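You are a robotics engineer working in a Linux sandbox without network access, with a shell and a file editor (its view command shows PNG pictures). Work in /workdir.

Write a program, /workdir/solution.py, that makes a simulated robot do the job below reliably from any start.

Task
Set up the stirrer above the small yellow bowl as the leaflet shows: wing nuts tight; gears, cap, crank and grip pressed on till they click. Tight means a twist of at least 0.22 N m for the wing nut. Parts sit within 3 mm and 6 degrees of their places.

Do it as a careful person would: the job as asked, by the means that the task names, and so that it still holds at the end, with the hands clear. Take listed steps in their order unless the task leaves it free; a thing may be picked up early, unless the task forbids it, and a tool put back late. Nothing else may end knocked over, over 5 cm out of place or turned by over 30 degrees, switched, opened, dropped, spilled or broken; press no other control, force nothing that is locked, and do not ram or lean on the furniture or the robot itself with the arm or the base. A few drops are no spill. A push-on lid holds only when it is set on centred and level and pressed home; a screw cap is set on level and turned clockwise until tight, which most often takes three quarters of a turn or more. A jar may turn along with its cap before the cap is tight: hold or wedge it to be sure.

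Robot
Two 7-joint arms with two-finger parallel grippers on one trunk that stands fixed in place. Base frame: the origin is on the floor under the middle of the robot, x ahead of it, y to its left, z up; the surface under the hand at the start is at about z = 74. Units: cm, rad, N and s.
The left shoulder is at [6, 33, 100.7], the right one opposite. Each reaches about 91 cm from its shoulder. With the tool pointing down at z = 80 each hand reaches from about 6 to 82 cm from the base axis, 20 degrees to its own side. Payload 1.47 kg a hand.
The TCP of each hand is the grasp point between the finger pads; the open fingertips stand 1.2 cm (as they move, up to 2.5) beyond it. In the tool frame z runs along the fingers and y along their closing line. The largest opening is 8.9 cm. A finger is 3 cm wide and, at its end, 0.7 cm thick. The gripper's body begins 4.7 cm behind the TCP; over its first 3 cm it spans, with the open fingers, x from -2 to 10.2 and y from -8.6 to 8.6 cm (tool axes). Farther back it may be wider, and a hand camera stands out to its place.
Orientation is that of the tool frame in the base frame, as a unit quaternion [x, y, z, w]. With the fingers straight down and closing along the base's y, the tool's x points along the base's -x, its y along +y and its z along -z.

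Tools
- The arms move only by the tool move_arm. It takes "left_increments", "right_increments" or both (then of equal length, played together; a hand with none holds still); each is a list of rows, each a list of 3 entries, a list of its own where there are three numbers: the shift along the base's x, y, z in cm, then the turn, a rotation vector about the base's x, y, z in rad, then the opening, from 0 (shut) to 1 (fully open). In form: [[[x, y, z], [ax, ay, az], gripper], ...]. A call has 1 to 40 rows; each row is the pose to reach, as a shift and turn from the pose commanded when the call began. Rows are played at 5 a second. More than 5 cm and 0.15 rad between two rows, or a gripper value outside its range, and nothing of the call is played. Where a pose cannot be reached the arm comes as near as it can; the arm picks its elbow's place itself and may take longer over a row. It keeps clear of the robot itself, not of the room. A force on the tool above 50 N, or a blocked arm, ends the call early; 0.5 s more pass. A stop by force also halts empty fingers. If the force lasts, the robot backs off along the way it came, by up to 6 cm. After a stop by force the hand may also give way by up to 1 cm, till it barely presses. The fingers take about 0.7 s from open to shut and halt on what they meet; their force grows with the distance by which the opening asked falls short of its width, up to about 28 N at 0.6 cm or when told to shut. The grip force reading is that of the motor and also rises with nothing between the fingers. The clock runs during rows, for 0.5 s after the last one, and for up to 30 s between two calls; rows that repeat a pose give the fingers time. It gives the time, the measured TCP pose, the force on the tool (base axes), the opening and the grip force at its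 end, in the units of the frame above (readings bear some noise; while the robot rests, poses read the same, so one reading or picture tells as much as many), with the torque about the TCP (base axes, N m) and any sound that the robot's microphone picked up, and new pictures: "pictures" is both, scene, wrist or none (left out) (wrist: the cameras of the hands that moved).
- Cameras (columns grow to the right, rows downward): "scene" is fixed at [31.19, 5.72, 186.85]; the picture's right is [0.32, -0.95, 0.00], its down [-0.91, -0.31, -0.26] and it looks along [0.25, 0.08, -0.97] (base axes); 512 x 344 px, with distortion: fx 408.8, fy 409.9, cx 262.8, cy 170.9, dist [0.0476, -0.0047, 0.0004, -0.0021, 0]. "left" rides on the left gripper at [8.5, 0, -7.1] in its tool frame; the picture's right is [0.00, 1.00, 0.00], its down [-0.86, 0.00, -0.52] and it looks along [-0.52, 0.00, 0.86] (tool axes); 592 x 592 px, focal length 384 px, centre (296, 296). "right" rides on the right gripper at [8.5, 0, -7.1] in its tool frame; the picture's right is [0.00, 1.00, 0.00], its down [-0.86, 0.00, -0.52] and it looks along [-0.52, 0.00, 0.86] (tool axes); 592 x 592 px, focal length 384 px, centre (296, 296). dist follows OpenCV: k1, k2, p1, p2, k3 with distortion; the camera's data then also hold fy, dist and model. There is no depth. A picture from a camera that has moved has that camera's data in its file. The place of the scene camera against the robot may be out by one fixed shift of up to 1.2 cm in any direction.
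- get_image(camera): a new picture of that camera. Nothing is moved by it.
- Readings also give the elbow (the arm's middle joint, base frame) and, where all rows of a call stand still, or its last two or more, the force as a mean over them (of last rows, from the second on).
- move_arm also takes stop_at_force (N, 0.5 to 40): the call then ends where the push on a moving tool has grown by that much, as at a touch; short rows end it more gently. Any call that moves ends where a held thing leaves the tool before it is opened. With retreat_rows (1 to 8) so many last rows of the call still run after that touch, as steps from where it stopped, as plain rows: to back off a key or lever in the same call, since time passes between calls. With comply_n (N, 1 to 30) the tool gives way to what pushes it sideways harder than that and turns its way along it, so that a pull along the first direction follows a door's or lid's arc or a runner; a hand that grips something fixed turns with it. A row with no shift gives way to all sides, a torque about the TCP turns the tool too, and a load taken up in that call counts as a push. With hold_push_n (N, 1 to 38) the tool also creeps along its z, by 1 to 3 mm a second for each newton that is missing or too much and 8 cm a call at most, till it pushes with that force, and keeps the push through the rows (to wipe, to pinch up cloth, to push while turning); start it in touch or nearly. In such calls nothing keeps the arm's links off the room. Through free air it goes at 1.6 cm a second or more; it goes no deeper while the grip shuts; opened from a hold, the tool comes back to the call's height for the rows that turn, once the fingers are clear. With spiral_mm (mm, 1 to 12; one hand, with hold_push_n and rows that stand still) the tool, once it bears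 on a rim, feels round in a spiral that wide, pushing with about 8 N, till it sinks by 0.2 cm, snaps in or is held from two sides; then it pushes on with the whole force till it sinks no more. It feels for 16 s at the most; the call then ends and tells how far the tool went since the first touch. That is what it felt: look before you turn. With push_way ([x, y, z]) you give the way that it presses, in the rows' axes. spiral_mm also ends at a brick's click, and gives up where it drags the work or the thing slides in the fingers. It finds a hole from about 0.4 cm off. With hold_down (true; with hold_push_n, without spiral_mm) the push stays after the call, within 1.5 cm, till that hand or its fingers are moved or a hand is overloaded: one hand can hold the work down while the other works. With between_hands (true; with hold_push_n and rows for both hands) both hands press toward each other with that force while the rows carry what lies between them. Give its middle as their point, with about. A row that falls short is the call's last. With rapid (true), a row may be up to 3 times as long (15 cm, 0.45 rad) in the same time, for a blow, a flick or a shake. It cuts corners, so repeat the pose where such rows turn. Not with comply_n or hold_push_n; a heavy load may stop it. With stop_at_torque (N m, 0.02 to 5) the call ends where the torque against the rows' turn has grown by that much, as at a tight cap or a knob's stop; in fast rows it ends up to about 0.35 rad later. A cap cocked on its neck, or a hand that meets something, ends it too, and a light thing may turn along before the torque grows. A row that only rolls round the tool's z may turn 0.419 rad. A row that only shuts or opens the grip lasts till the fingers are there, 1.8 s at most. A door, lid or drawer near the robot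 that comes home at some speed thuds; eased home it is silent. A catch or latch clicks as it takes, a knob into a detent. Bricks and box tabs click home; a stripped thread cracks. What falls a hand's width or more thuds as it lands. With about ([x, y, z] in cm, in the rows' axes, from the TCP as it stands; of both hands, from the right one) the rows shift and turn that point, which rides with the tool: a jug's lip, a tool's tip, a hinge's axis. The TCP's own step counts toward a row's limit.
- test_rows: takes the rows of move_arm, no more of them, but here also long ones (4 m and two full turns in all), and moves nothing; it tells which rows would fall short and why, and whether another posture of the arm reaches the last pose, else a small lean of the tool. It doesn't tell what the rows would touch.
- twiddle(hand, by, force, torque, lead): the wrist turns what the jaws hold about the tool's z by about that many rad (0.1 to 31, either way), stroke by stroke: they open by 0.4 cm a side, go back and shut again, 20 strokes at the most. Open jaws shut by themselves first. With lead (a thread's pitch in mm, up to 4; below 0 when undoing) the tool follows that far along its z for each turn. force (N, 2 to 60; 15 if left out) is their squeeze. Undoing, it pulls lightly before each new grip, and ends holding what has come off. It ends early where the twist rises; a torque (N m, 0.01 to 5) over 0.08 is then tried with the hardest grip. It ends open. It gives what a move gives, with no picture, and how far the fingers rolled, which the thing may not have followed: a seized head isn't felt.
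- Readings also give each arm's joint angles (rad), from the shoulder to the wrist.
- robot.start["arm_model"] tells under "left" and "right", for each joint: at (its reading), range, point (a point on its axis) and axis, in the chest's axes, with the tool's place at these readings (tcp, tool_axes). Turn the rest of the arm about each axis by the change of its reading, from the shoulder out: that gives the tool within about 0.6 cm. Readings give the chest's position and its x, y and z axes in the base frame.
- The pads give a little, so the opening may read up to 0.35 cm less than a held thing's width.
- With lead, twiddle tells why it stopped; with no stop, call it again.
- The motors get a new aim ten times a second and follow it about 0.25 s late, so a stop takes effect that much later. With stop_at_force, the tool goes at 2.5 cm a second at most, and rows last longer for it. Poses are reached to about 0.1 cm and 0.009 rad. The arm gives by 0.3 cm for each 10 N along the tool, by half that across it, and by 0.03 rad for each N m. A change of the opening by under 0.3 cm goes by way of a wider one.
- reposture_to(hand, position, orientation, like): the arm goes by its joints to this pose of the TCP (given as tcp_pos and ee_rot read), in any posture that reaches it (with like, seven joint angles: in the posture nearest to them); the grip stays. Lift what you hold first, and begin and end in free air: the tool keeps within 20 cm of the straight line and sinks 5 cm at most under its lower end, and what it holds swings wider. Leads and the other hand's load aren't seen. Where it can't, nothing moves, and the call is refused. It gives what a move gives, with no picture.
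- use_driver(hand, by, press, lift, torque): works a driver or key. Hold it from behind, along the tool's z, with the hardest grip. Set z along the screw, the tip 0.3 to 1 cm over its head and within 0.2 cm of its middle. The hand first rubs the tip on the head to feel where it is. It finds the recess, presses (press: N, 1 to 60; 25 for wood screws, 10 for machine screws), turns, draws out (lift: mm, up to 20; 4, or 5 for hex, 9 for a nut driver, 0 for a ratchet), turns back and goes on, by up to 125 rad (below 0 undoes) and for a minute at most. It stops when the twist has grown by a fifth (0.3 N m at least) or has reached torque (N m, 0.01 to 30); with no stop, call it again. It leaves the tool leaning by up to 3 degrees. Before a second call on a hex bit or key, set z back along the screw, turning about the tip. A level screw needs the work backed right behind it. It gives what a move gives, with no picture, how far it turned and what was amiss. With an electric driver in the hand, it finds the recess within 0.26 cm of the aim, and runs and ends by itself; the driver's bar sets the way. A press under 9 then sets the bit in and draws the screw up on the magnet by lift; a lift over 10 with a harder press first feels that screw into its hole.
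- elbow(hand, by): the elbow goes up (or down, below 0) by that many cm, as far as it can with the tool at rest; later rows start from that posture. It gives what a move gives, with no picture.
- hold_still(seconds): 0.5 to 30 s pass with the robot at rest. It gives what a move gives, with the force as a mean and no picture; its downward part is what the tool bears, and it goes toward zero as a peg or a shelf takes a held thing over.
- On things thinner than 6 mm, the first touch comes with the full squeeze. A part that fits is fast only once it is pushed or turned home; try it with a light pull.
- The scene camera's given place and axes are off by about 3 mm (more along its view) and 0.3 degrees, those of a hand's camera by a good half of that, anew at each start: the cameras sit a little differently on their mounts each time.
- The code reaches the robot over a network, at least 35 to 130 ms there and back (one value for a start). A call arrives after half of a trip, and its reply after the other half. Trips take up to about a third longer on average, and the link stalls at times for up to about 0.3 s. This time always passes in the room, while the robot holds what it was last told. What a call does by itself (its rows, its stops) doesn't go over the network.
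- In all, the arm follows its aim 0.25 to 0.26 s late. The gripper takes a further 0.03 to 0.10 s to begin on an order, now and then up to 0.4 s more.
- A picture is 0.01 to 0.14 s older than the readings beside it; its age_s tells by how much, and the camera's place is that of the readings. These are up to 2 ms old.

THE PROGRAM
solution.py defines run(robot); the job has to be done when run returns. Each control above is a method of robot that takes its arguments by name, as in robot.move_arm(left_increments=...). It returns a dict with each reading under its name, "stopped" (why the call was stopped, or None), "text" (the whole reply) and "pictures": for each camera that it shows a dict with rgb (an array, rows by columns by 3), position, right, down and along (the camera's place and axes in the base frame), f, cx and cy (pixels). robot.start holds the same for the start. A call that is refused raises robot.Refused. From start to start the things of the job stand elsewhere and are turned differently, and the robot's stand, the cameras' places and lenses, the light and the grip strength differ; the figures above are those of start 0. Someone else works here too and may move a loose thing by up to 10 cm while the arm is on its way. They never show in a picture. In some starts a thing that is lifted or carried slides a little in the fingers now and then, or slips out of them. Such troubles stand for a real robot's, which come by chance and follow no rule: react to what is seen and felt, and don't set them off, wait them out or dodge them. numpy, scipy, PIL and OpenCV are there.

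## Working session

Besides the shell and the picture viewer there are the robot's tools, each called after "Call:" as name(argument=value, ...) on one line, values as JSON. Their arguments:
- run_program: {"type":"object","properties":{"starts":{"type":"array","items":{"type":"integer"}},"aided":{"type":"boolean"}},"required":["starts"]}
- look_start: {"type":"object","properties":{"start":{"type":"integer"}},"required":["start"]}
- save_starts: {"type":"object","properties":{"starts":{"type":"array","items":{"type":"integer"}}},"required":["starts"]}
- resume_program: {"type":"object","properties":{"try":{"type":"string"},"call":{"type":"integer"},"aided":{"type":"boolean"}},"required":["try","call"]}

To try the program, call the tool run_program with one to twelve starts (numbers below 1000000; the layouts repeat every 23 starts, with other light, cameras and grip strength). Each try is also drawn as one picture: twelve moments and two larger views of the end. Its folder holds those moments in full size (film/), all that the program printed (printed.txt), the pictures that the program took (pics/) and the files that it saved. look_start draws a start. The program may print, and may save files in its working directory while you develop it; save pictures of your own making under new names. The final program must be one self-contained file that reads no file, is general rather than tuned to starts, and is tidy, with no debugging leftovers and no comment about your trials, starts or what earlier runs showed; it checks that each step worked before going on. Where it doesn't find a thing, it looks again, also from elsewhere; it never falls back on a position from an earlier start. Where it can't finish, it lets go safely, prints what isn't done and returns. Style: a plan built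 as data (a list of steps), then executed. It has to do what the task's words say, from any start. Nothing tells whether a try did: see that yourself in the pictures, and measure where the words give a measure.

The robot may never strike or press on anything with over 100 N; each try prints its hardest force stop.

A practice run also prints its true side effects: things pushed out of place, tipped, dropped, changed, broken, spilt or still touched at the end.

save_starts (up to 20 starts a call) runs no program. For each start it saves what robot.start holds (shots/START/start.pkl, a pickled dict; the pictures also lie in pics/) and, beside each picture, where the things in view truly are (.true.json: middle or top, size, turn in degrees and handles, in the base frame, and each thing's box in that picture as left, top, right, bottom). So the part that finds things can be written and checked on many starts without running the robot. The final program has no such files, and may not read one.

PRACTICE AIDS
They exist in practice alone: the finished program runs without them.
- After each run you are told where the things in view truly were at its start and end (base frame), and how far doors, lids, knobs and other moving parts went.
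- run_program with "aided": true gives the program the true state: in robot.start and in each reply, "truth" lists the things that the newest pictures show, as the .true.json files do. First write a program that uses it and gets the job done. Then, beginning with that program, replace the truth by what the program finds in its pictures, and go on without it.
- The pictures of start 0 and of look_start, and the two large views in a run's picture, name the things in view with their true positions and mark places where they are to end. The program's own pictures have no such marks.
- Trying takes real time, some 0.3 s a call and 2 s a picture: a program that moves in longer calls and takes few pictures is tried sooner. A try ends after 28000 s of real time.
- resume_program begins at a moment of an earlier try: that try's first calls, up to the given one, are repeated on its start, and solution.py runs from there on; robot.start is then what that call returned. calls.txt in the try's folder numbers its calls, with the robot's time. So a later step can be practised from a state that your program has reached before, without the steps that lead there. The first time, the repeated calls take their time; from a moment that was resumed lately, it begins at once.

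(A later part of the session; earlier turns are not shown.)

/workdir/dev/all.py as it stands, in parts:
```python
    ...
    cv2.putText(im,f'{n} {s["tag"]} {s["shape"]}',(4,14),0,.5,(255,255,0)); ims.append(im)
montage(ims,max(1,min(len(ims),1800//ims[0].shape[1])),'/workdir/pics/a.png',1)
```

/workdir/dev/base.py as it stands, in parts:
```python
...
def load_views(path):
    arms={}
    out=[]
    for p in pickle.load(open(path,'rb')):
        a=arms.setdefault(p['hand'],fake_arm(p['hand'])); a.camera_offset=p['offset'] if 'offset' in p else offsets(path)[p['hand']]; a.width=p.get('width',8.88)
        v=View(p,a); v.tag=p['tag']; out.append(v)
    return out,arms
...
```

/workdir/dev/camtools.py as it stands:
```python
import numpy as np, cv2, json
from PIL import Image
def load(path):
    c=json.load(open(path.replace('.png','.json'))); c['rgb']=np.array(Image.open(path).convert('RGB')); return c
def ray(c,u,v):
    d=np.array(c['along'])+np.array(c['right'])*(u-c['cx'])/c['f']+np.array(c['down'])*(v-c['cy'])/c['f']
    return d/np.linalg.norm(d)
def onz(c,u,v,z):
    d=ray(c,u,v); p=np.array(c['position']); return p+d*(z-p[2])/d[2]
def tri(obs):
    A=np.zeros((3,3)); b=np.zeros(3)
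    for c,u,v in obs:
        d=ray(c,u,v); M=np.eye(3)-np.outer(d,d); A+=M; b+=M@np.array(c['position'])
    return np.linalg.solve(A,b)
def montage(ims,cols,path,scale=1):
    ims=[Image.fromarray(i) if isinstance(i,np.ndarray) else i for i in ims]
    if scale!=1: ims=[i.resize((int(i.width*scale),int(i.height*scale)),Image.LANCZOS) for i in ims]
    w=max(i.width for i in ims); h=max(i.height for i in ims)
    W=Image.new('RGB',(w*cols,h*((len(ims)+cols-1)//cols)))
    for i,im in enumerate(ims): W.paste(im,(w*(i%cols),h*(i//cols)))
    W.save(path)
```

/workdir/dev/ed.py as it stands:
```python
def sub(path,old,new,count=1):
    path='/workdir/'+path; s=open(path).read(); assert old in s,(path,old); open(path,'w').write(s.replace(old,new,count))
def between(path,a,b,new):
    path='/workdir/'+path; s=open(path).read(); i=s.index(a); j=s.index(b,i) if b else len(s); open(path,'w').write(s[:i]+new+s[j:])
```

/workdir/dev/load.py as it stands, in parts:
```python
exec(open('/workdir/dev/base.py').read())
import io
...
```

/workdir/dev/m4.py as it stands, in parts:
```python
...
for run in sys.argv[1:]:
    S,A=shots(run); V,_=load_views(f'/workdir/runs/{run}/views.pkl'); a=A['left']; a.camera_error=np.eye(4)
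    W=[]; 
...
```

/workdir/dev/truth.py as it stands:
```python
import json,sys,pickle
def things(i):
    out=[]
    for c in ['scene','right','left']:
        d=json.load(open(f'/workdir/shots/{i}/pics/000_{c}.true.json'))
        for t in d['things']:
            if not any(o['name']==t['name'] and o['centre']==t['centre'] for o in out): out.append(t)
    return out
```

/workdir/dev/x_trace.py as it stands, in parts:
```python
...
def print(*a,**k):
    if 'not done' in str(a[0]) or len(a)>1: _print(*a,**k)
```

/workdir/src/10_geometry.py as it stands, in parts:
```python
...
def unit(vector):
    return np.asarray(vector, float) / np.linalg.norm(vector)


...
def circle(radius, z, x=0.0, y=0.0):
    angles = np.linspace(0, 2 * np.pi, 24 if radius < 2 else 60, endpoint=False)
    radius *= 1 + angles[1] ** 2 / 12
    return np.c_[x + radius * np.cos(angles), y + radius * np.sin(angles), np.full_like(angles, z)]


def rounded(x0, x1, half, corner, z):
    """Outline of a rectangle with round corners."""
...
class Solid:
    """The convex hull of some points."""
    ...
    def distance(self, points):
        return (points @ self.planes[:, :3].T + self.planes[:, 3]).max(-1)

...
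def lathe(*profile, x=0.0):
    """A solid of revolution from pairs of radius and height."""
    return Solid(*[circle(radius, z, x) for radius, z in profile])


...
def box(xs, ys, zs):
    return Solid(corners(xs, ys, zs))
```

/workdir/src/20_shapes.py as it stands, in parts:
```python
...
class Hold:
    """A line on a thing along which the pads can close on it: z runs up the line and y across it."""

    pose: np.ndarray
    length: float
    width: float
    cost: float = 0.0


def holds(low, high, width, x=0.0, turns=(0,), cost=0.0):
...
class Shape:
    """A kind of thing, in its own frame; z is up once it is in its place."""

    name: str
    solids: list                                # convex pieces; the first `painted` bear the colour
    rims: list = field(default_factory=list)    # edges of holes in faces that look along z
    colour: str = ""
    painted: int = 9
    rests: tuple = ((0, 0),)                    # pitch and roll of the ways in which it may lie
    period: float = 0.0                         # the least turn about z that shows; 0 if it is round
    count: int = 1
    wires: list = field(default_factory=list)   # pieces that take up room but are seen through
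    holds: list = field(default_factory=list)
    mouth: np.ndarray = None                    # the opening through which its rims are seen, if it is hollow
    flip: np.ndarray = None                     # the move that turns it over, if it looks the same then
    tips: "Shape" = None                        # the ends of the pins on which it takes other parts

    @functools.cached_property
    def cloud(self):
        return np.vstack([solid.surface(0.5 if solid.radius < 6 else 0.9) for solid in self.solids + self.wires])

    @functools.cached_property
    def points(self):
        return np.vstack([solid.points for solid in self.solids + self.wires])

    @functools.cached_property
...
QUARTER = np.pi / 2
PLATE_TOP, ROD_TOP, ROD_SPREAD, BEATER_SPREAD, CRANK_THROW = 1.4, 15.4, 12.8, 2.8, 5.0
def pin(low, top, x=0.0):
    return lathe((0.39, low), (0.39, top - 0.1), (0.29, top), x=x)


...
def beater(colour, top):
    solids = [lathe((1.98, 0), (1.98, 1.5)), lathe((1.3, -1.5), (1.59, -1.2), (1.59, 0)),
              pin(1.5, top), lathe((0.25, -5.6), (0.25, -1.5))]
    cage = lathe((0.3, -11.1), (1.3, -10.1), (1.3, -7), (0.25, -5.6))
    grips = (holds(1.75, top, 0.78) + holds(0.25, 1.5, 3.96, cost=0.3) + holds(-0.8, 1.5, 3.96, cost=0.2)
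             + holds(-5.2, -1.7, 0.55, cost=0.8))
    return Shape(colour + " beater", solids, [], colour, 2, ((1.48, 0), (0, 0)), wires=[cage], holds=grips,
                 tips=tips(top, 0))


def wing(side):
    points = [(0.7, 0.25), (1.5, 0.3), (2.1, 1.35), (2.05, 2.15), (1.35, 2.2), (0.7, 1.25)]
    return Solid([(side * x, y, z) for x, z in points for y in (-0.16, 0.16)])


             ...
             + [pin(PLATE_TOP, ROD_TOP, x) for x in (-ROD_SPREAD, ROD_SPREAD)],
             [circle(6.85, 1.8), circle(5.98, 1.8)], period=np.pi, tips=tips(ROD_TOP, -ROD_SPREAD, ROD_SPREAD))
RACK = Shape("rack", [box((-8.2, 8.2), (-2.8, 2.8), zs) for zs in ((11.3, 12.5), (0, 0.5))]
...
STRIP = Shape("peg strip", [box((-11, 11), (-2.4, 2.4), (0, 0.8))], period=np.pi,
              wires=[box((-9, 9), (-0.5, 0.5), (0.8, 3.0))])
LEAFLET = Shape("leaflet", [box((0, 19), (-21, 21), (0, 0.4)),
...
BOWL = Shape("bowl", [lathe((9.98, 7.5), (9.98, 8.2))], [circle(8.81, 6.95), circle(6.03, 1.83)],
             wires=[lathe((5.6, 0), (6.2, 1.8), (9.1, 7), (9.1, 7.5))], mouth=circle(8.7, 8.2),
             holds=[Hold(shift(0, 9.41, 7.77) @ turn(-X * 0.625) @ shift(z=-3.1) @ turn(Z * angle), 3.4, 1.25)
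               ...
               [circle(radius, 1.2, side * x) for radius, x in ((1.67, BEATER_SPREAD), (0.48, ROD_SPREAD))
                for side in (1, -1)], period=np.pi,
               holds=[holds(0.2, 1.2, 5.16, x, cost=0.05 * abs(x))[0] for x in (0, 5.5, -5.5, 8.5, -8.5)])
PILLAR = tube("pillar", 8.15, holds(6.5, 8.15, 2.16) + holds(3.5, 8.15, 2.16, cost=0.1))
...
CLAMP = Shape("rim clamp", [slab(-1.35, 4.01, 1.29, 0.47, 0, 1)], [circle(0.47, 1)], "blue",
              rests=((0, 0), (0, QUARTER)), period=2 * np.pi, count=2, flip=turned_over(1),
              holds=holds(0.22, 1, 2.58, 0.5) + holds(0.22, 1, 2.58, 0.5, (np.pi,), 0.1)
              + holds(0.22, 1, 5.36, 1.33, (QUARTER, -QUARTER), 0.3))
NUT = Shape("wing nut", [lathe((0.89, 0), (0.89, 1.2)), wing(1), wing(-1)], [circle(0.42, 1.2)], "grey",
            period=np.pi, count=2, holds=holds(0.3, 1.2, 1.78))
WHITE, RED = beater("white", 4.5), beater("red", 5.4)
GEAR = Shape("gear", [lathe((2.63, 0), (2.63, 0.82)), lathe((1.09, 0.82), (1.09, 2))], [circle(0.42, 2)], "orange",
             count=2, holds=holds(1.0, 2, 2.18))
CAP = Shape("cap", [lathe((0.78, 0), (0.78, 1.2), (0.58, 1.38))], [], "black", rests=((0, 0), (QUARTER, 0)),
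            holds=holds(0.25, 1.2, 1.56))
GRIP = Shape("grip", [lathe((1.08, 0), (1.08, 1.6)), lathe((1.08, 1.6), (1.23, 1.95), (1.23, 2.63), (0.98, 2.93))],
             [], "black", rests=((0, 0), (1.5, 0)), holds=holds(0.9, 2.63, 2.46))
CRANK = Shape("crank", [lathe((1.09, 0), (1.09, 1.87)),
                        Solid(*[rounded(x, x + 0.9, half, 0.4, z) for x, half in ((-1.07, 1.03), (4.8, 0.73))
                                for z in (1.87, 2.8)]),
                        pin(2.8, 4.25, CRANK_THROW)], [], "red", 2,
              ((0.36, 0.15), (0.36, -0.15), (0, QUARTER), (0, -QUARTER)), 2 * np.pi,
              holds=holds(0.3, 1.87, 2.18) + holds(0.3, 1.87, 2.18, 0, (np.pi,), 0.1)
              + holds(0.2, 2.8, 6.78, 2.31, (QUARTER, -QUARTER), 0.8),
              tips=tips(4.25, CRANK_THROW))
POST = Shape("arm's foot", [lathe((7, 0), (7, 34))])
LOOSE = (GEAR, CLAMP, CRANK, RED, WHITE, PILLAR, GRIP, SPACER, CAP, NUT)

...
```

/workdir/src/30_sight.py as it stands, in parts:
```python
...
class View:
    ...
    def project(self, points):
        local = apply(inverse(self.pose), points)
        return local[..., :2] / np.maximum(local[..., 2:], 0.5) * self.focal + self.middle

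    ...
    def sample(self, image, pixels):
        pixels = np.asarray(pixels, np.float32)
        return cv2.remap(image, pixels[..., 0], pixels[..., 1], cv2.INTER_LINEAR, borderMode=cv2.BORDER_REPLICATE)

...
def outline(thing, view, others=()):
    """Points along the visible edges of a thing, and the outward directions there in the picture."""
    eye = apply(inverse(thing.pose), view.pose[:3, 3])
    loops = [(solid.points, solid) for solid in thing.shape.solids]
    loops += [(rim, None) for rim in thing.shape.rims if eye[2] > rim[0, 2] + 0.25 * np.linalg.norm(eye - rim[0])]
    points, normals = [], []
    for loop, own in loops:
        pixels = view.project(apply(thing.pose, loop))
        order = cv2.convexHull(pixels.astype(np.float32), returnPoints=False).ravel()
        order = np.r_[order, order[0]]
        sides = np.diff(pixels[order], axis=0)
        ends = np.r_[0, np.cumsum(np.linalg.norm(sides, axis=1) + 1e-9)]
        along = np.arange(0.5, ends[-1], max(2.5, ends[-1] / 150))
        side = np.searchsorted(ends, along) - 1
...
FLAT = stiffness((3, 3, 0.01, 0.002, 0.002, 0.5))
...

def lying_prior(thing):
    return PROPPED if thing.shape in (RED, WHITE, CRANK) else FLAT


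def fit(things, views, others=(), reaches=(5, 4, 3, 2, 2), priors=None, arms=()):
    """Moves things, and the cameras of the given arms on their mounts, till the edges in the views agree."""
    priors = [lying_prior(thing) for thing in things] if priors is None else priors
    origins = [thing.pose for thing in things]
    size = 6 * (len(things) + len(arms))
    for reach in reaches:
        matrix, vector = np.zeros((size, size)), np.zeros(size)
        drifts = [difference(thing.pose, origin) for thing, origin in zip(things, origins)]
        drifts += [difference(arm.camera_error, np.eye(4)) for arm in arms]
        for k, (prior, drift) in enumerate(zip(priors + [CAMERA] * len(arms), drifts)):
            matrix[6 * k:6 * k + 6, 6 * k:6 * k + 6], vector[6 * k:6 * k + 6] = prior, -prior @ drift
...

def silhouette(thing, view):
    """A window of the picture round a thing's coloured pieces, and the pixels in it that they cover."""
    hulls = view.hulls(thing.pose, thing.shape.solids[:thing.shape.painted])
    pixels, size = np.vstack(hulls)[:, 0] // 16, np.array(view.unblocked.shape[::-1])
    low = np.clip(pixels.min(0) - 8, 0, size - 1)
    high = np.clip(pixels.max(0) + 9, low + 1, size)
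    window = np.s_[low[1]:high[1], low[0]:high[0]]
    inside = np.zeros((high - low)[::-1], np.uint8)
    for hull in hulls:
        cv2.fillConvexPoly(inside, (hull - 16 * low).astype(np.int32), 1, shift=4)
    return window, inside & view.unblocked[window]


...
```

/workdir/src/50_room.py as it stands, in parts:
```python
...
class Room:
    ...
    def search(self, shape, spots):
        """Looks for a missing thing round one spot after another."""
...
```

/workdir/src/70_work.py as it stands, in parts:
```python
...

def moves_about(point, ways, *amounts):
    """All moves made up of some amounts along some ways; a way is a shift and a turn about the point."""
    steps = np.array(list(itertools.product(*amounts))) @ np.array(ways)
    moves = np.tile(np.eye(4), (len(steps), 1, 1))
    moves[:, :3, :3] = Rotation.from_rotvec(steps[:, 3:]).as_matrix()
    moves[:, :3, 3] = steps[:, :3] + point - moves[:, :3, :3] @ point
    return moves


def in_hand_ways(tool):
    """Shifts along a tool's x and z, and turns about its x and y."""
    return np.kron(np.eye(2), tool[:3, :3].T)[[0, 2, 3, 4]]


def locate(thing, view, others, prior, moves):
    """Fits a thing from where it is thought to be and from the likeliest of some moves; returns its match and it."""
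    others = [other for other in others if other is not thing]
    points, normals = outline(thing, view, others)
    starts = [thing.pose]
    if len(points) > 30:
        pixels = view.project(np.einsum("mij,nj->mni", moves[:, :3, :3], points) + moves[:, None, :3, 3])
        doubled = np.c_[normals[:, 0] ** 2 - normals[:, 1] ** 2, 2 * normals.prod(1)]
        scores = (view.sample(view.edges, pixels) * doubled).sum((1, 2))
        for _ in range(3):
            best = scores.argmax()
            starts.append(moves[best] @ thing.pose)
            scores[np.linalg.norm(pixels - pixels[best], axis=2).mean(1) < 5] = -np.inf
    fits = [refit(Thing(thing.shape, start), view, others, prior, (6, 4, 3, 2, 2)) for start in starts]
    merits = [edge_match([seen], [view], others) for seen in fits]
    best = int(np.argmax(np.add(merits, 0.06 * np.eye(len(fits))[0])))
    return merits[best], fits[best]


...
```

```bash
cd /workdir; export OMP_NUM_THREADS=1 OPENBLAS_NUM_THREADS=1; cat dev/t_det.py dev/load.py; ls runs/018_start15 | grep -v png | tr '\n' ' '; python - <<'E'
exec(open('/workdir/dev/base.py').read())
ims=[]
for run,p in (('018_start15',(29.7,2.6,76)),('018_start16',(30.4,1.1,74.6))):
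    V,_=load_views(f'/workdir/runs/{run}/views.pkl'); n=0
    for k,v in enumerate(V):
        u=v.project(np.array(p))
        if (u>30).all() and (u<560).all() and n<4:
            n+=1; c=u.astype(int).clip(60,531); im=v.rgb[c[1]-60:c[1]+60,c[0]-60:c[0]+60].astype(np.uint8)
            im=cv2.resize(im,None,fx=3,fy=3,interpolation=cv2.INTER_CUBIC); cv2.putText(im,f'{run[-2:]} v{k}',(4,14),0,.5,(255,255,0)); ims.append(im)
montage(ims,4,'/workdir/pics/a.png',1)
E
```

```text
exec(open('/workdir/dev/base.py').read())
from truth import things as truth
import time
NM={'stirrer base':BASE,'small folding bowl':BOWL,'stirrer bridge':BRIDGE,'long pillar':PILLAR,'short spacer':SPACER,'rim clamp':CLAMP,'wing nut':NUT,'beater gear':GEAR,'spindle cap':CAP,'red beater':RED,'white beater':WHITE,'stirrer crank':CRANK,'crank grip':GRIP}
def centre(t): P=t.shape.points; return apply(t.pose,(P.min(0)+P.max(0))/2)
def detect(V,A):
    fit([],V,(),(16,12,8,5,3,2),arms=list(A.values()))
    base=find_large(BASE,V[:1],(55,20),(25,25)); b=base.pose[:2,3]
    fit([base],V); T=[base]
    T.append(find_large(LEAFLET,V,b+(18,0),(14,14),T,np.arange(-.2,.21,.02)))
    T.append(find_large(BOWL,V,b+(-8,30),(25,30),T))
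    T.append(find_large(BRIDGE,V,b,(35,25),T))
    T.append(find_large(RACK,V,b+(5,30),(16,16),T))
    T.append(find_large(STRIP,V,b+(0,-32),(16,16),T))
    lf=inverse(T[1].pose)
    def allowed(p):
        q=apply(lf,p); return abs(p[0]-b[0])<36 and -68<p[1]-b[1]<60 and not(q[0]>0 and abs(q[1])<21)
    T+=find_small([s for s in LOOSE for _ in range(s.count)],V,T,allowed)
    fit(T,V,T,(4,3,2,2),arms=list(A.values()))
    return T
if __name__=='__main__':
  for i in map(int,sys.argv[1:]):
    V,A=survey(i); V=[v for v in V if v.tag=='s']; t0=time.time()
    T=detect(V,A); b=T[0].pose[:2,3]
    s=f'{i} {time.time()-t0:.0f}s n={len(T)} '+' '.join(f'{t.shape.name[:4]}({t.pose[0,3]-b[0]:.0f},{t.pose[1,3]-b[1]:.0f},{np.degrees(yaw_of(t.pose)):.0f})' for t in T if t.shape in(LEAFLET,RACK,STRIP))
    s+=' m '+' '.join(f'{t.shape.name[:2]}{100*match(t,showing(t,V,T) if t.shape.colour else V,T):.0f}'+('L' if t.pose[2,2]<.8 and t.shape not in(RED,WHITE) else '') for t in T)
    E=[]
    for g in truth(i):
        c=[centre(t)-g['centre'] for t in T if t.shape is NM[g['name']]]
        e=min(c,key=np.linalg.norm) if c else np.ones(3)*99
        if np.linalg.norm(e)>.25: s+=f' !{g["name"]}{e.round(2)}'
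        else: E.append(e)
    print(s,'err',np.mean(E,0).round(2),np.std(E,0).round(2),flush=True)
    pickle.dump([(t.shape.name,t.pose) for t in T],open(f'/workdir/pics/det{i}.pkl','wb'))
exec(open('/workdir/dev/base.py').read())
import io
os.chdir('/tmp'); RESUME=None
exec(open('/workdir/dev/x_trace.py').read()); Room.trace=lambda *a,**k:None
import __main__
def cp(run,k): return restore(f'/workdir/runs/{run}/cp{k:02d}.pkl',None)
print=_print
calls.txt cp00.pkl cp01.pkl film log.txt offsets.pkl pics printed.txt search1.pkl search10.pkl search11.pkl search12.pkl search13.pkl search14.pkl search15.pkl search16.pkl search17.pkl search18.pkl search19.pkl search2.pkl search20.pkl search21.pkl search22.pkl search23.pkl search24.pkl search25.pkl search26.pkl search27.pkl search28.pkl search29.pkl search3.pkl search30.pkl search31.pkl search32.pkl search33.pkl search34.pkl search35.pkl search36.pkl search37.pkl search38.pkl search39.pkl search4.pkl search40.pkl search41.pkl search42.pkl search43.pkl search44.pkl search45.pkl search46.pkl search47.pkl search48.pkl search49.pkl search5.pkl search50.pkl search51.pkl search52.pkl search53.pkl search54.pkl search55.pkl search56.pkl search57.pkl search58.pkl search59.pkl search6.pkl search60.pkl search61.pkl search62.pkl search63.pkl search64.pkl search65.pkl search66.pkl search67.pkl search68.pkl search69.pkl search7.pkl search70.pkl search71.pkl search72.pkl search73.pkl search74.pkl search75.pkl search76.pkl search77.pkl search78.pkl search79.pkl search8.pkl search80.pkl search81.pkl search82.pkl search83.pkl search84.pkl search85.pkl search86.pkl search87.pkl search88.pkl search89.pkl search9.pkl search90.pkl search91.pkl search92.pkl shots.pkl solution.py views.pkl 
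```

View /workdir/pics/a.png

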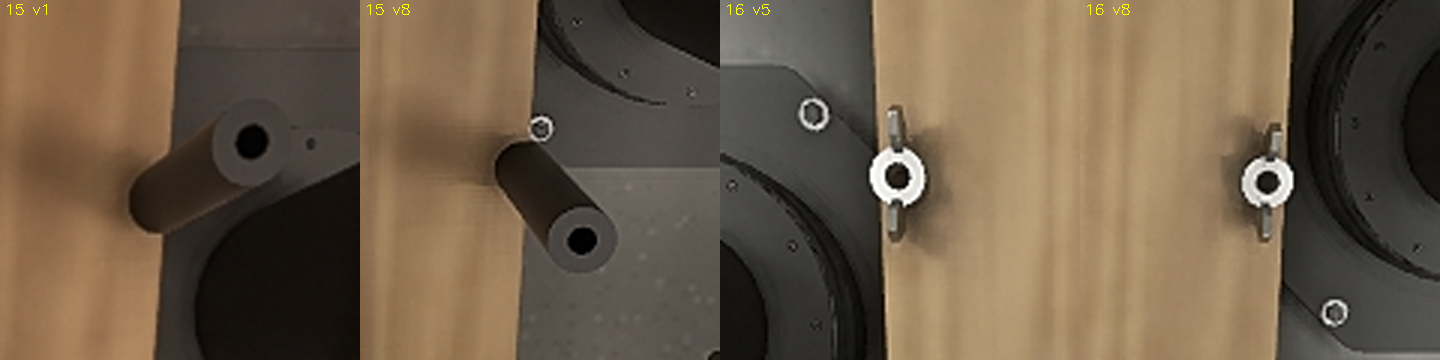

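```bash
cd /workdir; for f in runs/01[1-8]*/log.txt; do n=$(grep -c anchor $f); s=$(grep -c "slipped out" $f); echo -n "$(basename $(dirname $f)|sed s/_start/:/)=$s/$n "; done; echo; grep -B3 "slipped out" runs/01[4-8]*/log.txt | grep -v "^--" | grep -E "left the tool|slipped|anchor" | sed -E 's/runs.|.log.txt//g; s/ +/ /g; s/d\[.*//; s/the held thing left the tool//' | cut -c1-70 | paste - - - | cut -c1-170; echo; grep -h " held " runs/01[4-8]*/log.txt | sed -E 's/ +/ /g' | python -c "
import sys,re,numpy as np
for l in sys.stdin:
    m=re.search(r'd\[(.*?)\]\[(.*?)\] edge (\S+)',l)
    d=np.array(m[1].split(),float); r=np.array(m[2].split(),float)
    if (np.linalg.norm(d)>.35 or np.linalg.norm(r)>4) and 'beater' not in l: print(l.strip()[:90])
"
```

```text
011:10=0/10 011:7=2/1 012:10=0/2 013:11=2/12 013:3=0/1 013:4=3/15 013:7=3/16 014:15=0/5 014:16=0/15 014:18=0/22 014:19=1/22 014:20=0/5 014:22=0/16 014:4=0/4 014:7=1/15 014:8=0/12 016:18=0/12 017:16=0/0 018:15=0/1 018:16=0/10 018:18=1/19 018:19=1/24 018:22=0/6 018:4=1/24 018:7=2/14 018:8=1/10 
014_start19- 840 ~ row 19 :  | heard: thud	014_start19: 840 !! the wing nut slipped out	014_start7- 385 anchor spacer 
014_start7- 389 ~ row 10 :  | 	014_start7: 389 !! the spacer slipped out	018_start18- 761 anchor gear 
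018_start18- 763 ~ row 1 :  | 	018_start18: 763 !! the gear slipped out	018_start19- 938 anchor gear 
018_start19- 943 ~ row 9 :  | heard: thud	018_start19: 943 !! the gear slipped out	018_start4- 59 anchor pillar 
018_start4- 63 ~ row 9 :  | 	018_start4: 63 !! the pillar slipped out	018_start7- 348 anchor white beater 
018_start7: 350 !! the white beater slipped out	018_start7- 756 anchor white beater 	018_start7- 760 ~ row 9 :  | 
018_start7: 760 !! the white beater slipped out	018_start8- 496 anchor wing nut 	018_start8- 502 ~ row 15 :  | heard: thud
018_start8: 502 !! the wing nut slipped out		

733 held wing nut d[0.02 -0.18 0.13][-6.8 0.1 0.5] edge 0.24 col 0.44 #56
98 held bowl d[0.46 0.16 -0.13][0.3 -1.2 0.0] edge 0.40 #5
226 held rim clamp d[0.01 -0.09 -0.10][-4.6 0.0 -0.4] edge 0.73 col 0.95 #21
349 held bridge d[0.04 0.02 -0.53][-0.4 0.0 -0.1] edge 0.68 #34Traceback (most recent call last):
  File "<string>", line 5, in <module>
    d=np.array(m[1].split(),float); r=np.array(m[2].split(),float)
               ~^^^
TypeError: 'NoneType' object is not subscriptable
```

```bash
cd /workdir; for r in 8 16; do grep -E "stroke|torque|wing nut.*(sunk|above|mounted)|(sunk|above|mounted|wiggle).*wing nut" runs/018_start$r/log.txt | sed -E 's/ +/ /g; s/wing nut //; s/j7.*//; s/-0\.0+([] ])/0\1/g; s/([[ -])0\.([0-9])/\1.\2/g' | cut -c1-120 | head -24; echo; done
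```

```text
 360 above d[-.02 .01 .07][0 -.2 .4] w 1.80 F[-.7 .6 -1.2] T[-.02 -.03 -.02] 
 362 sunk d[.07 .02 .81][.1 -.2 .3] w 1.80 F[-.2 -.6 -.6] T[.01 .02 .02] 
 367 stroke False [.07 .02] d[.03 -.11 .77][-.2 -.1 -115.3] w 1.80 F[-.6 -.6 3.0] T[-.04 .03 .04] 
 377 stroke False [ .07 -.03] d[-.07 .01 .67][-.1 -.1 66.9] w 1.81 F[-2.5 .5 1.6] T[.03 -.03 .02] 
 386 stroke True [ .03 -.02] d[.01 -.02 .58][-.1 -.2 -111.3] w 1.79 F[.2 -.8 2.5] T[.00 .03 .03] 
 396 stroke True [ .03 -.03] d[.00 .04 .54][.0 -.1 69.5] w 1.81 F[.7 2.5 2.1] T[.02 .05 .02] 
 406 stroke False [.03 0. ] d[-.01 -.05 .48][-.2 -.1 -109.6] w 1.79 F[-1.7 -.9 2.8] T[.00 .02 .04] 
 415 stroke False [ .02 -.02] d[.05 0 .38][-.1 -.1 70.1] w 1.82 F[2.5 -1.8 1.8] T[-.09 -.11 .01] 
 425 stroke True [ .05 -.03] d[-.02 .02 .31][-.2 .2 -109.9] w 1.80 F[-.6 .9 2.6] T[-.03 .01 .03] 
 434 stroke True [ .04 -.02] d[.07 .00 .28][.1 -.4 69.6] w 1.80 F[3.5 -1.2 1.7] T[-.07 -.14 .04] 
 444 stroke False [ .09 -.03] d[-.02 .03 .21][-.1 .1 -109.5] w 1.83 F[1.3 3.1 2.3] T[.11 .00 .04] 
 454 stroke False [.09 .01] d[-.02 -.07 .14][-.1 -.1 70.1] w 1.78 F[-.6 -.2 2.5] T[.02 .04 .01] 
 463 stroke True [ .07 -.02] d[.04 0 .09][.1 .2 -110.1] w 1.81 F[.1 .5 4.2] T[.02 .00 .05] 
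 473 stroke True [ .08 -.02] d[-.01 .03 .03][-.1 -.1 69.6] w 1.77 F[-1.3 .3 3.3] T[-.02 .00 .00] 
 482 ~ row 17 : the torque grew by the amount asked | 
 482 stroke False [ .07 -.01] d[-.04 -.14 -.02][-.4 .2 -56.4] w 1.69 F[1.0 -.7 1.9] T[-.06 -.03 .00] 
 485 mounted d[.13 .02 .00][.2 .3 2.6] edge .35 col .48 #36

 399 above d[-.05 -.04 .05][-.2 0 0] w 1.78 F[.2 -.2 -.3] T[-.03 .01 .03] 
 401 sunk d[.00 .01 .84][.1 -.1 .1] w 1.78 F[.0 3.1 -.1] T[.07 .02 .00] 
 406 stroke False [0. .01] d[.07 .06 .66][-.1 .1 -104.9] w 1.78 F[-.8 2.4 2.1] T[.03 .02 .07] 
 415 stroke False [0. .01] d[.09 .00 .64][-.2 -.2 75.2] w 1.81 F[1.3 2.1 2.3] T[.05 -.04 .00] 
 425 stroke True [.04 .02] d[-.03 0 .58][.1 .0 -105.3] w 1.80 F[-.1 -.8 3.0] T[-.01 -.02 .03] 
 434 stroke True [.02 .01] d[.00 .00 .51][.1 .2 74.5] w 1.79 F[.6 -1.1 2.7] T[.02 .01 .05] 
 444 stroke False [.03 .01] d[-.02 .04 .46][-.3 -.3 -106.1] w 1.78 F[-.1 -1.7 2.6] T[-.01 .01 .02] 
 454 stroke False [.02 .02] d[.02 -.01 .40][.6 .2 73.8] w 1.80 F[-.3 -.1 2.6] T[-.02 .02 .04] 
 463 stroke True [.03 .01] d[.00 .06 .30][.2 -.4 -106.5] w 1.79 F[1.0 1.4 3.7] T[.00 .06 .00] 
 473 stroke True [.03 .04] d[.04 -.02 .29][.1 -.2 73.1] w 1.79 F[1.2 -.1 4.9] T[-.03 .01 .02] 
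 483 stroke False [.05 .03] d[-.05 .03 .19][.2 -.3 -107.3] w 1.81 F[-2.2 .6 3.4] T[-.03 -.05 .02] 
 492 stroke False [.01 .04] d[-.06 -.01 .13][-.2 .3 72.7] w 1.81 F[-2.1 -1.5 1.2] T[-.04 -.02 .04] 
 502 stroke True [-.02 .04] d[.00 .02 .09][.2 .0 -107.5] w 1.80 F[.2 -.2 2.5] T[.01 .05 .04] 
 512 stroke True [-.02 .04] d[-.03 .02 .02][.2 .1 72.2] w 1.79 F[-.6 .4 1.9] T[.02 .02 .05] 
 520 ~ row 18 : the torque grew by the amount asked | 
 520 stroke False [-.04 .05] d[-.03 .00 -.04][-.1 -.2 -57.5] w 1.69 F[-.1 -.1 1.4] T[-.03 -.02 -.09] 
 524 mounted d[.06 .06 .02][-.1 .2 3.4] edge .26 col .49 #39
```

```bash
cd /workdir; export OMP_NUM_THREADS=1 OPENBLAS_NUM_THREADS=1; cp -r src src_old4; cat > dev/rests.py <<'E'
exec(open('/workdir/dev/base.py').read())
rng=np.random.default_rng(0)
for sh in (NUT,CRANK,GEAR,CAP,GRIP,CLAMP):
    P=sh.points; Q=rng.uniform(P.min(0),P.max(0),(40000,3)); ins=np.any([s.distance(Q)<0 for s in sh.solids],0); com=Q[ins].mean(0)
    D=rng.normal(size=(400,3)); D/=np.linalg.norm(D,axis=1)[:,None]; out={}
    h=lambda U:(-(P-com)@U.T).max(0)   # U = up in the thing's frame
    for it in range(400):
        s=.06*(1-it/400)+.002; T=D+rng.normal(size=D.shape)*s; T/=np.linalg.norm(T,axis=1)[:,None]; b=h(T)<h(D); D[b]=T[b]
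    for u in D:
        pitch=-np.arcsin(u[0]); roll=np.arctan2(u[1],u[2])
        key=(round(np.arccos(u[2]),1),) if not sh.period else (round(pitch/.15)*.15,round(roll/.15)*.15)
        out.setdefault(tuple(np.round(key,2)),[]).append((pitch,roll) if sh.period else (np.arccos(u[2]),0))
    print(sh.name,com.round(2),[(tuple(np.mean(v,0).round(2).tolist()),len(v)//4) for k,v in sorted(out.items(),key=lambda kv:-len(kv[1])) if len(v)>5])
E
python dev/rests.py; cat dev/t_plan.py dev/ed.py
```

```text
wing nut [-0.   -0.01  0.79] [((-0.0, -0.0), 26), ((-0.0, 2.2), 12), ((0.0, -2.2), 10), ((-0.13, 1.57), 7), ((0.13, -1.57), 7), ((0.13, 1.57), 6), ((-0.36, 1.57), 6), ((-0.13, -1.57), 5), ((-0.36, -1.57), 5), ((0.36, 1.57), 5), ((0.36, -1.57), 4), ((-0.0, -3.14), 1)]
crank [1.41 0.   1.85] [((0.07, 1.57), 29), ((0.07, -1.57), 25), ((0.38, 0.0), 17), ((-0.25, 3.14), 6), ((0.07, 1.59), 6), ((-0.25, -3.14), 5), ((0.07, -1.58), 4), ((-1.53, -1.59), 2)]
gear [ 0.01 -0.    0.61] [((3.14, 0.0), 52), ((0.0, 0.0), 38), ((1.57, 0.0), 9)]
cap [-0.   -0.    0.67] [((1.57, 0.0), 64), ((3.14, 0.0), 18), ((0.0, 0.0), 16)]
grip [-0.    0.    1.53] [((1.49, 0.0), 78), ((3.14, 0.0), 11), ((0.0, 0.0), 9)]
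rim clamp [ 1.33 -0.    0.5 ] [((-0.0, -0.0), 36), ((0.0, 3.14), 19), ((0.0, -3.14), 19), ((0.0, -1.57), 10), ((0.0, 1.57), 9)]
exec(open('/workdir/dev/base.py').read())
import time
OUT=[]
def g(self,goal,*a,opening=None,**k):
    q,ok=self.chain.solve(goal,near=self.joints); self.joints=q[0]; self.pose=goal; self.stopped=None
    if opening: self.width=opening
    if not ok[0]: OUT.append('!glide')
def sw(self,goal,joints): self.pose,self.joints,self.stopped=goal,joints,None
def swp(self,P): self.pose,self.joints,self.stopped=self.chain.forward(P[-1:])[0][0],P[-1],None
Arm.glide=g; Arm.swing=sw; Arm.sweep=swp
def take(w,pick,part):
    a=pick.arm; part.pose=levelled(part)@pick.reach.spin; a.shunned.append(pick.reach.pose)
    w.travel(a,pick.reach.hover,pick.reach.joints); a.width=pick.hold.width; a.shunned.pop()
    a.held,a.grasp=part,pick.grasp; a.glide(pick.reach.pose); part.pose=a.pose@inverse(a.grasp); w.lift(a)
    OUT.append(f'[{part.shape.name[:3]}{part.shape.holds.index(pick.hold)}{a.name[0]} {steepness(pick.reach.pose):.1f}c{pick.cost:.1f}')
def put(w,a,place,tag='*'):
    part=a.held; reach=reach_place(a,place,a.width,a.grasp,w.obstacles())
    if not reach: raise Trouble('out of reach')
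    w.travel(a,reach.hover,reach.joints); a.held=None; a.glide(raised(reach.pose@shift(z=-4.5),max(place.depth-2,3)),opening=8.88)
    part.pose=place.pose; OUT.append(f'/{steepness(reach.pose):.1f}c{reach.cost:.1f}{tag}'+(str(place.pose[:2,3].round().astype(int)) if tag else '')+']'); return part
def mount(w,a,step):
    part=put(w,a,w.place_for(step),''); part.carrier=w.mounted[step.carrier]; w.mounted[step.name]=part
Worker.take=take; Worker.put_down=put; Worker.mount=mount
Room.search_table=lambda w,s:None
def setup(i):
    robot=types.SimpleNamespace(start=pickle.load(open(f'/workdir/shots/{i}/start.pkl','rb')))
    w=Worker(robot,make_plan()); w.things=[Thing(SH[n],p) for n,p in pickle.load(open(f'/workdir/pics/det{i}.pkl','rb'))]
    w.base,w.leaflet=w.things[:2]
    if w.base.pose[1,0]<0: w.base.pose=w.base.pose@turn(Z*np.pi)
    w.chart_table([v for v in survey(i)[0] if v.tag=='s']); w.mounted['base']=w.base; w.active=w.right
    for a in w.arms: a.glide(raised(a.pose,5))
    return w
if __name__=='__main__':
  for i in map(int,sys.argv[1:]):
    w=setup(i); s=f'{i}:'; T0=time.time()
    for step in w.plan:
        t0=time.time(); OUT.clear()
        for _ in range(6):
            try:
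                if step is w.plan[0] and not w.clear_site(): continue
                w.advance(step)
            except Trouble as e: OUT.append(f'!!{e}'); w.left.held=w.right.held=None; break
            if step.name in w.mounted: break
        if step.name not in w.mounted:
            part=(w.loose(step.shape) or [Thing(step.shape,np.eye(4))])[0]; part.pose=w.place_for(step).pose; OUT.append('!!FAIL')
            part.carrier=w.mounted[step.carrier]; w.mounted[step.name]=part
        o=''.join(OUT); dt=time.time()-t0
        if '!' in o or '*' in o or dt>8 or max(map(float,re.findall(r'c(\d+\.\d)',o)))>1: s+=f' {o}{dt:.0f}s'
    print(s,f'total {time.time()-T0:.0f}s',flush=True)
def sub(path,old,new,count=1):
    path='/workdir/'+path; s=open(path).read(); assert old in s,(path,old); open(path,'w').write(s.replace(old,new,count))
def between(path,a,b,new):
    path='/workdir/'+path; s=open(path).read(); i=s.index(a); j=s.index(b,i) if b else len(s); open(path,'w').write(s[:i]+new+s[j:])
```

```bash
cd /workdir; export PYTHONPATH=dev; cat > /tmp/e1.py <<'E'
from ed import *
S='src/20_shapes.py'
sub(S,'''    cost: float = 0.0

''','''    cost: float = 0.0       # from 1 on, it serves only to lay the thing over

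''')
sub(S,"# edges of holes in faces that look along z","# edges in faces that look along z, or against it if at z = 0")
sub(S,'''    tips: "Shape" = None                        # the ends of the pins on which it takes other parts
''','''    tips: "Shape" = None                        # the ends of the pins on which it takes other parts
    floor: tuple = None                         # half length, half width and height of a face on which parts may lie
''')
sub(S,"((1.48, 0), (0, 0))","((1.49, 0), (0, 0))")
sub(S,'''period=np.pi, tips=tips(ROD_TOP, -ROD_SPREAD, ROD_SPREAD))''','''period=np.pi, tips=tips(ROD_TOP, -ROD_SPREAD, ROD_SPREAD),
             floor=(14.9, 7.4, PLATE_TOP))''')
sub(S,"wires=[box((-9, 9), (-0.5, 0.5), (0.8, 3.0))])","wires=[box((-9, 9), (-0.5, 0.5), (0.8, 3.0))], floor=(11, 2.4, 0.8))")
sub(S,"mouth=circle(8.7, 8.2),","mouth=circle(8.7, 8.2), floor=(5, 5, 0.3),")
sub(S,"for side in (1, -1)], period=np.pi,\n","for side in (1, -1)], period=np.pi, floor=(14.4, 2.5, 1.2),\n")
between(S,'NUT = Shape','WHITE, RED','''NUT = Shape("wing nut", [lathe((0.89, 0), (0.89, 1.2)), wing(1), wing(-1)], [circle(0.42, 1.2), circle(0.42, 0)], "grey",
            rests=((0, 0), (0, QUARTER), (0.36, QUARTER), (-0.36, QUARTER), (0, 2.2)), period=np.pi, count=2,
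            holds=holds(0.3, 1.2, 1.78) + holds(0.9, 2.2, 4.2, 0, (QUARTER,), 1.0))
''')
between(S,'GEAR = Shape','POST =','''GEAR = Shape("gear", [lathe((2.63, 0), (2.63, 0.82)), lathe((1.09, 0.82), (1.09, 2))],
             [circle(0.42, 2), circle(0.42, 0)], "orange", rests=((0, 0), (np.pi, 0), (2.5, 0), (QUARTER, 0)), count=2,
             holds=holds(1.0, 2, 2.18) + holds(-0.5, 0.82, 5.45, cost=1.0))
CAP = Shape("cap", [lathe((0.78, 0), (0.78, 1.2), (0.58, 1.38))], [circle(0.42, 0)], "black",
            rests=((0, 0), (QUARTER, 0), (np.pi, 0)), holds=holds(0.25, 1.2, 1.56))
GRIP = Shape("grip", [lathe((1.08, 0), (1.08, 1.6)), lathe((1.08, 1.6), (1.23, 1.95), (1.23, 2.63), (0.98, 2.93))],
             [circle(0.42, 0)], "black", rests=((0, 0), (1.5, 0), (np.pi, 0)), holds=holds(0.9, 2.63, 2.46))
CRANK = Shape("crank", [lathe((1.09, 0), (1.09, 1.87)),
                        Solid(*[rounded(x, x + 0.9, half, 0.4, z) for x, half in ((-1.07, 1.03), (4.8, 0.73))
                                for z in (1.87, 2.8)]),
                        pin(2.8, 4.25, CRANK_THROW)], [circle(0.42, 0)], "red", 2,
              ((0.36, 0.15), (0.36, -0.15), (0.06, QUARTER), (0.06, -QUARTER), (-0.25, np.pi)), 2 * np.pi,
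              holds=holds(0.3, 1.87, 2.18) + holds(0.3, 1.87, 2.18, 0, (np.pi,), 0.1)
              + holds(0.2, 2.8, 6.78, 2.31, (QUARTER, -QUARTER), 0.8),
              tips=tips(4.25, CRANK_THROW))
''')

S='src/30_sight.py'
sub(S,'''    loops += [(rim, None) for rim in thing.shape.rims if eye[2] > rim[0, 2] + 0.25 * np.linalg.norm(eye - rim[0])]
''','''    loops += [(rim, None) for rim in thing.shape.rims if unit(eye - rim[0])[2] * (1 if rim[0, 2] else -1) > 0.25]
''')
between(S,'def lying_prior','def fit(','')
sub(S,"priors = [lying_prior(thing) for thing in things] if priors is None else priors","priors = [FLAT] * len(things) if priors is None else priors")
sub(S,'''def silhouette(thing, view):''','''def moves_about(point, ways, *amounts):
    """All moves made up of some amounts along some ways; a way is a shift and a turn about the point."""
    steps = np.array(list(itertools.product(*amounts))) @ np.array(ways)
    moves = np.tile(np.eye(4), (len(steps), 1, 1))
    moves[:, :3, :3] = Rotation.from_rotvec(steps[:, 3:]).as_matrix()
    moves[:, :3, 3] = steps[:, :3] + point - moves[:, :3, :3] @ point
    return moves


def edge_scores(thing, view, others, moves):
    """How much of a thing's outline lies along a view's edges after each of some small moves, and its pixels then."""
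    points, normals = outline(thing, view, others)
    pixels = view.project(points @ np.swapaxes(moves[:, :3, :3], 1, 2) + moves[:, None, :3, 3])
    if not len(points):
        return np.zeros(len(moves)), pixels
    doubled = np.c_[normals[:, 0] ** 2 - normals[:, 1] ** 2, 2 * normals.prod(1)]
    return (view.sample(view.edges, pixels) * doubled).sum((1, 2)), pixels


def silhouette(thing, view):''')

S='src/70_work.py'
between(S,'def moves_about','def in_hand_ways','')
between(S,'    points, normals = outline(thing, view, others)\n    starts','        for _ in range(3):','''    scores, pixels = edge_scores(thing, view, others, moves)
    starts = [thing.pose]
    if pixels.shape[1] > 30:
''')
E
python /tmp/e1.py; cat dev/all.py; ls runs/*/search*.pkl | sed 's/search.*//' | uniq -c | tr '\n' ' '
```

```text
"""all.py run scale n n ... : pictures with the outlines of all things as believed"""
exec(open('/workdir/dev/base.py').read())
S,_=shots(sys.argv[1]); sc=float(sys.argv[2]); ims=[]
for n in map(int,sys.argv[3:]):
    s=[s for s in S if s['n']==n][-1]; v=s['view']; v.arm.camera_error=s['err']
    im=cv2.resize(v.rgb.astype(np.uint8),None,fx=sc,fy=sc,interpolation=cv2.INTER_CUBIC)
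    T=[Thing(SH[a],p) for a,p in s['things']]
    for t in T:
        for u,w in (v.project(outline(t,v,T)[0])+.5)*sc-.5: im[int(round(w)),int(round(u))]=(0,255,0)
    cv2.putText(im,f'{n} {s["tag"]} {s["shape"]}',(4,14),0,.5,(255,255,0)); ims.append(im)
montage(ims,max(1,min(len(ims),1800//ims[0].shape[1])),'/workdir/pics/a.png',1)
     17 runs/013_start11/      19 runs/013_start4/      18 runs/013_start7/      93 runs/014_start15/       6 runs/014_start16/       8 runs/014_start18/      51 runs/014_start19/      76 runs/014_start20/       5 runs/014_start22/      75 runs/014_start4/      87 runs/014_start7/       3 runs/014_start8/      10 runs/016_start18/      92 runs/018_start15/     108 runs/018_start16/       7 runs/018_start18/       4 runs/018_start19/     100 runs/018_start22/       7 runs/018_start4/     106 runs/018_start7/      27 runs/018_start8/ 
```

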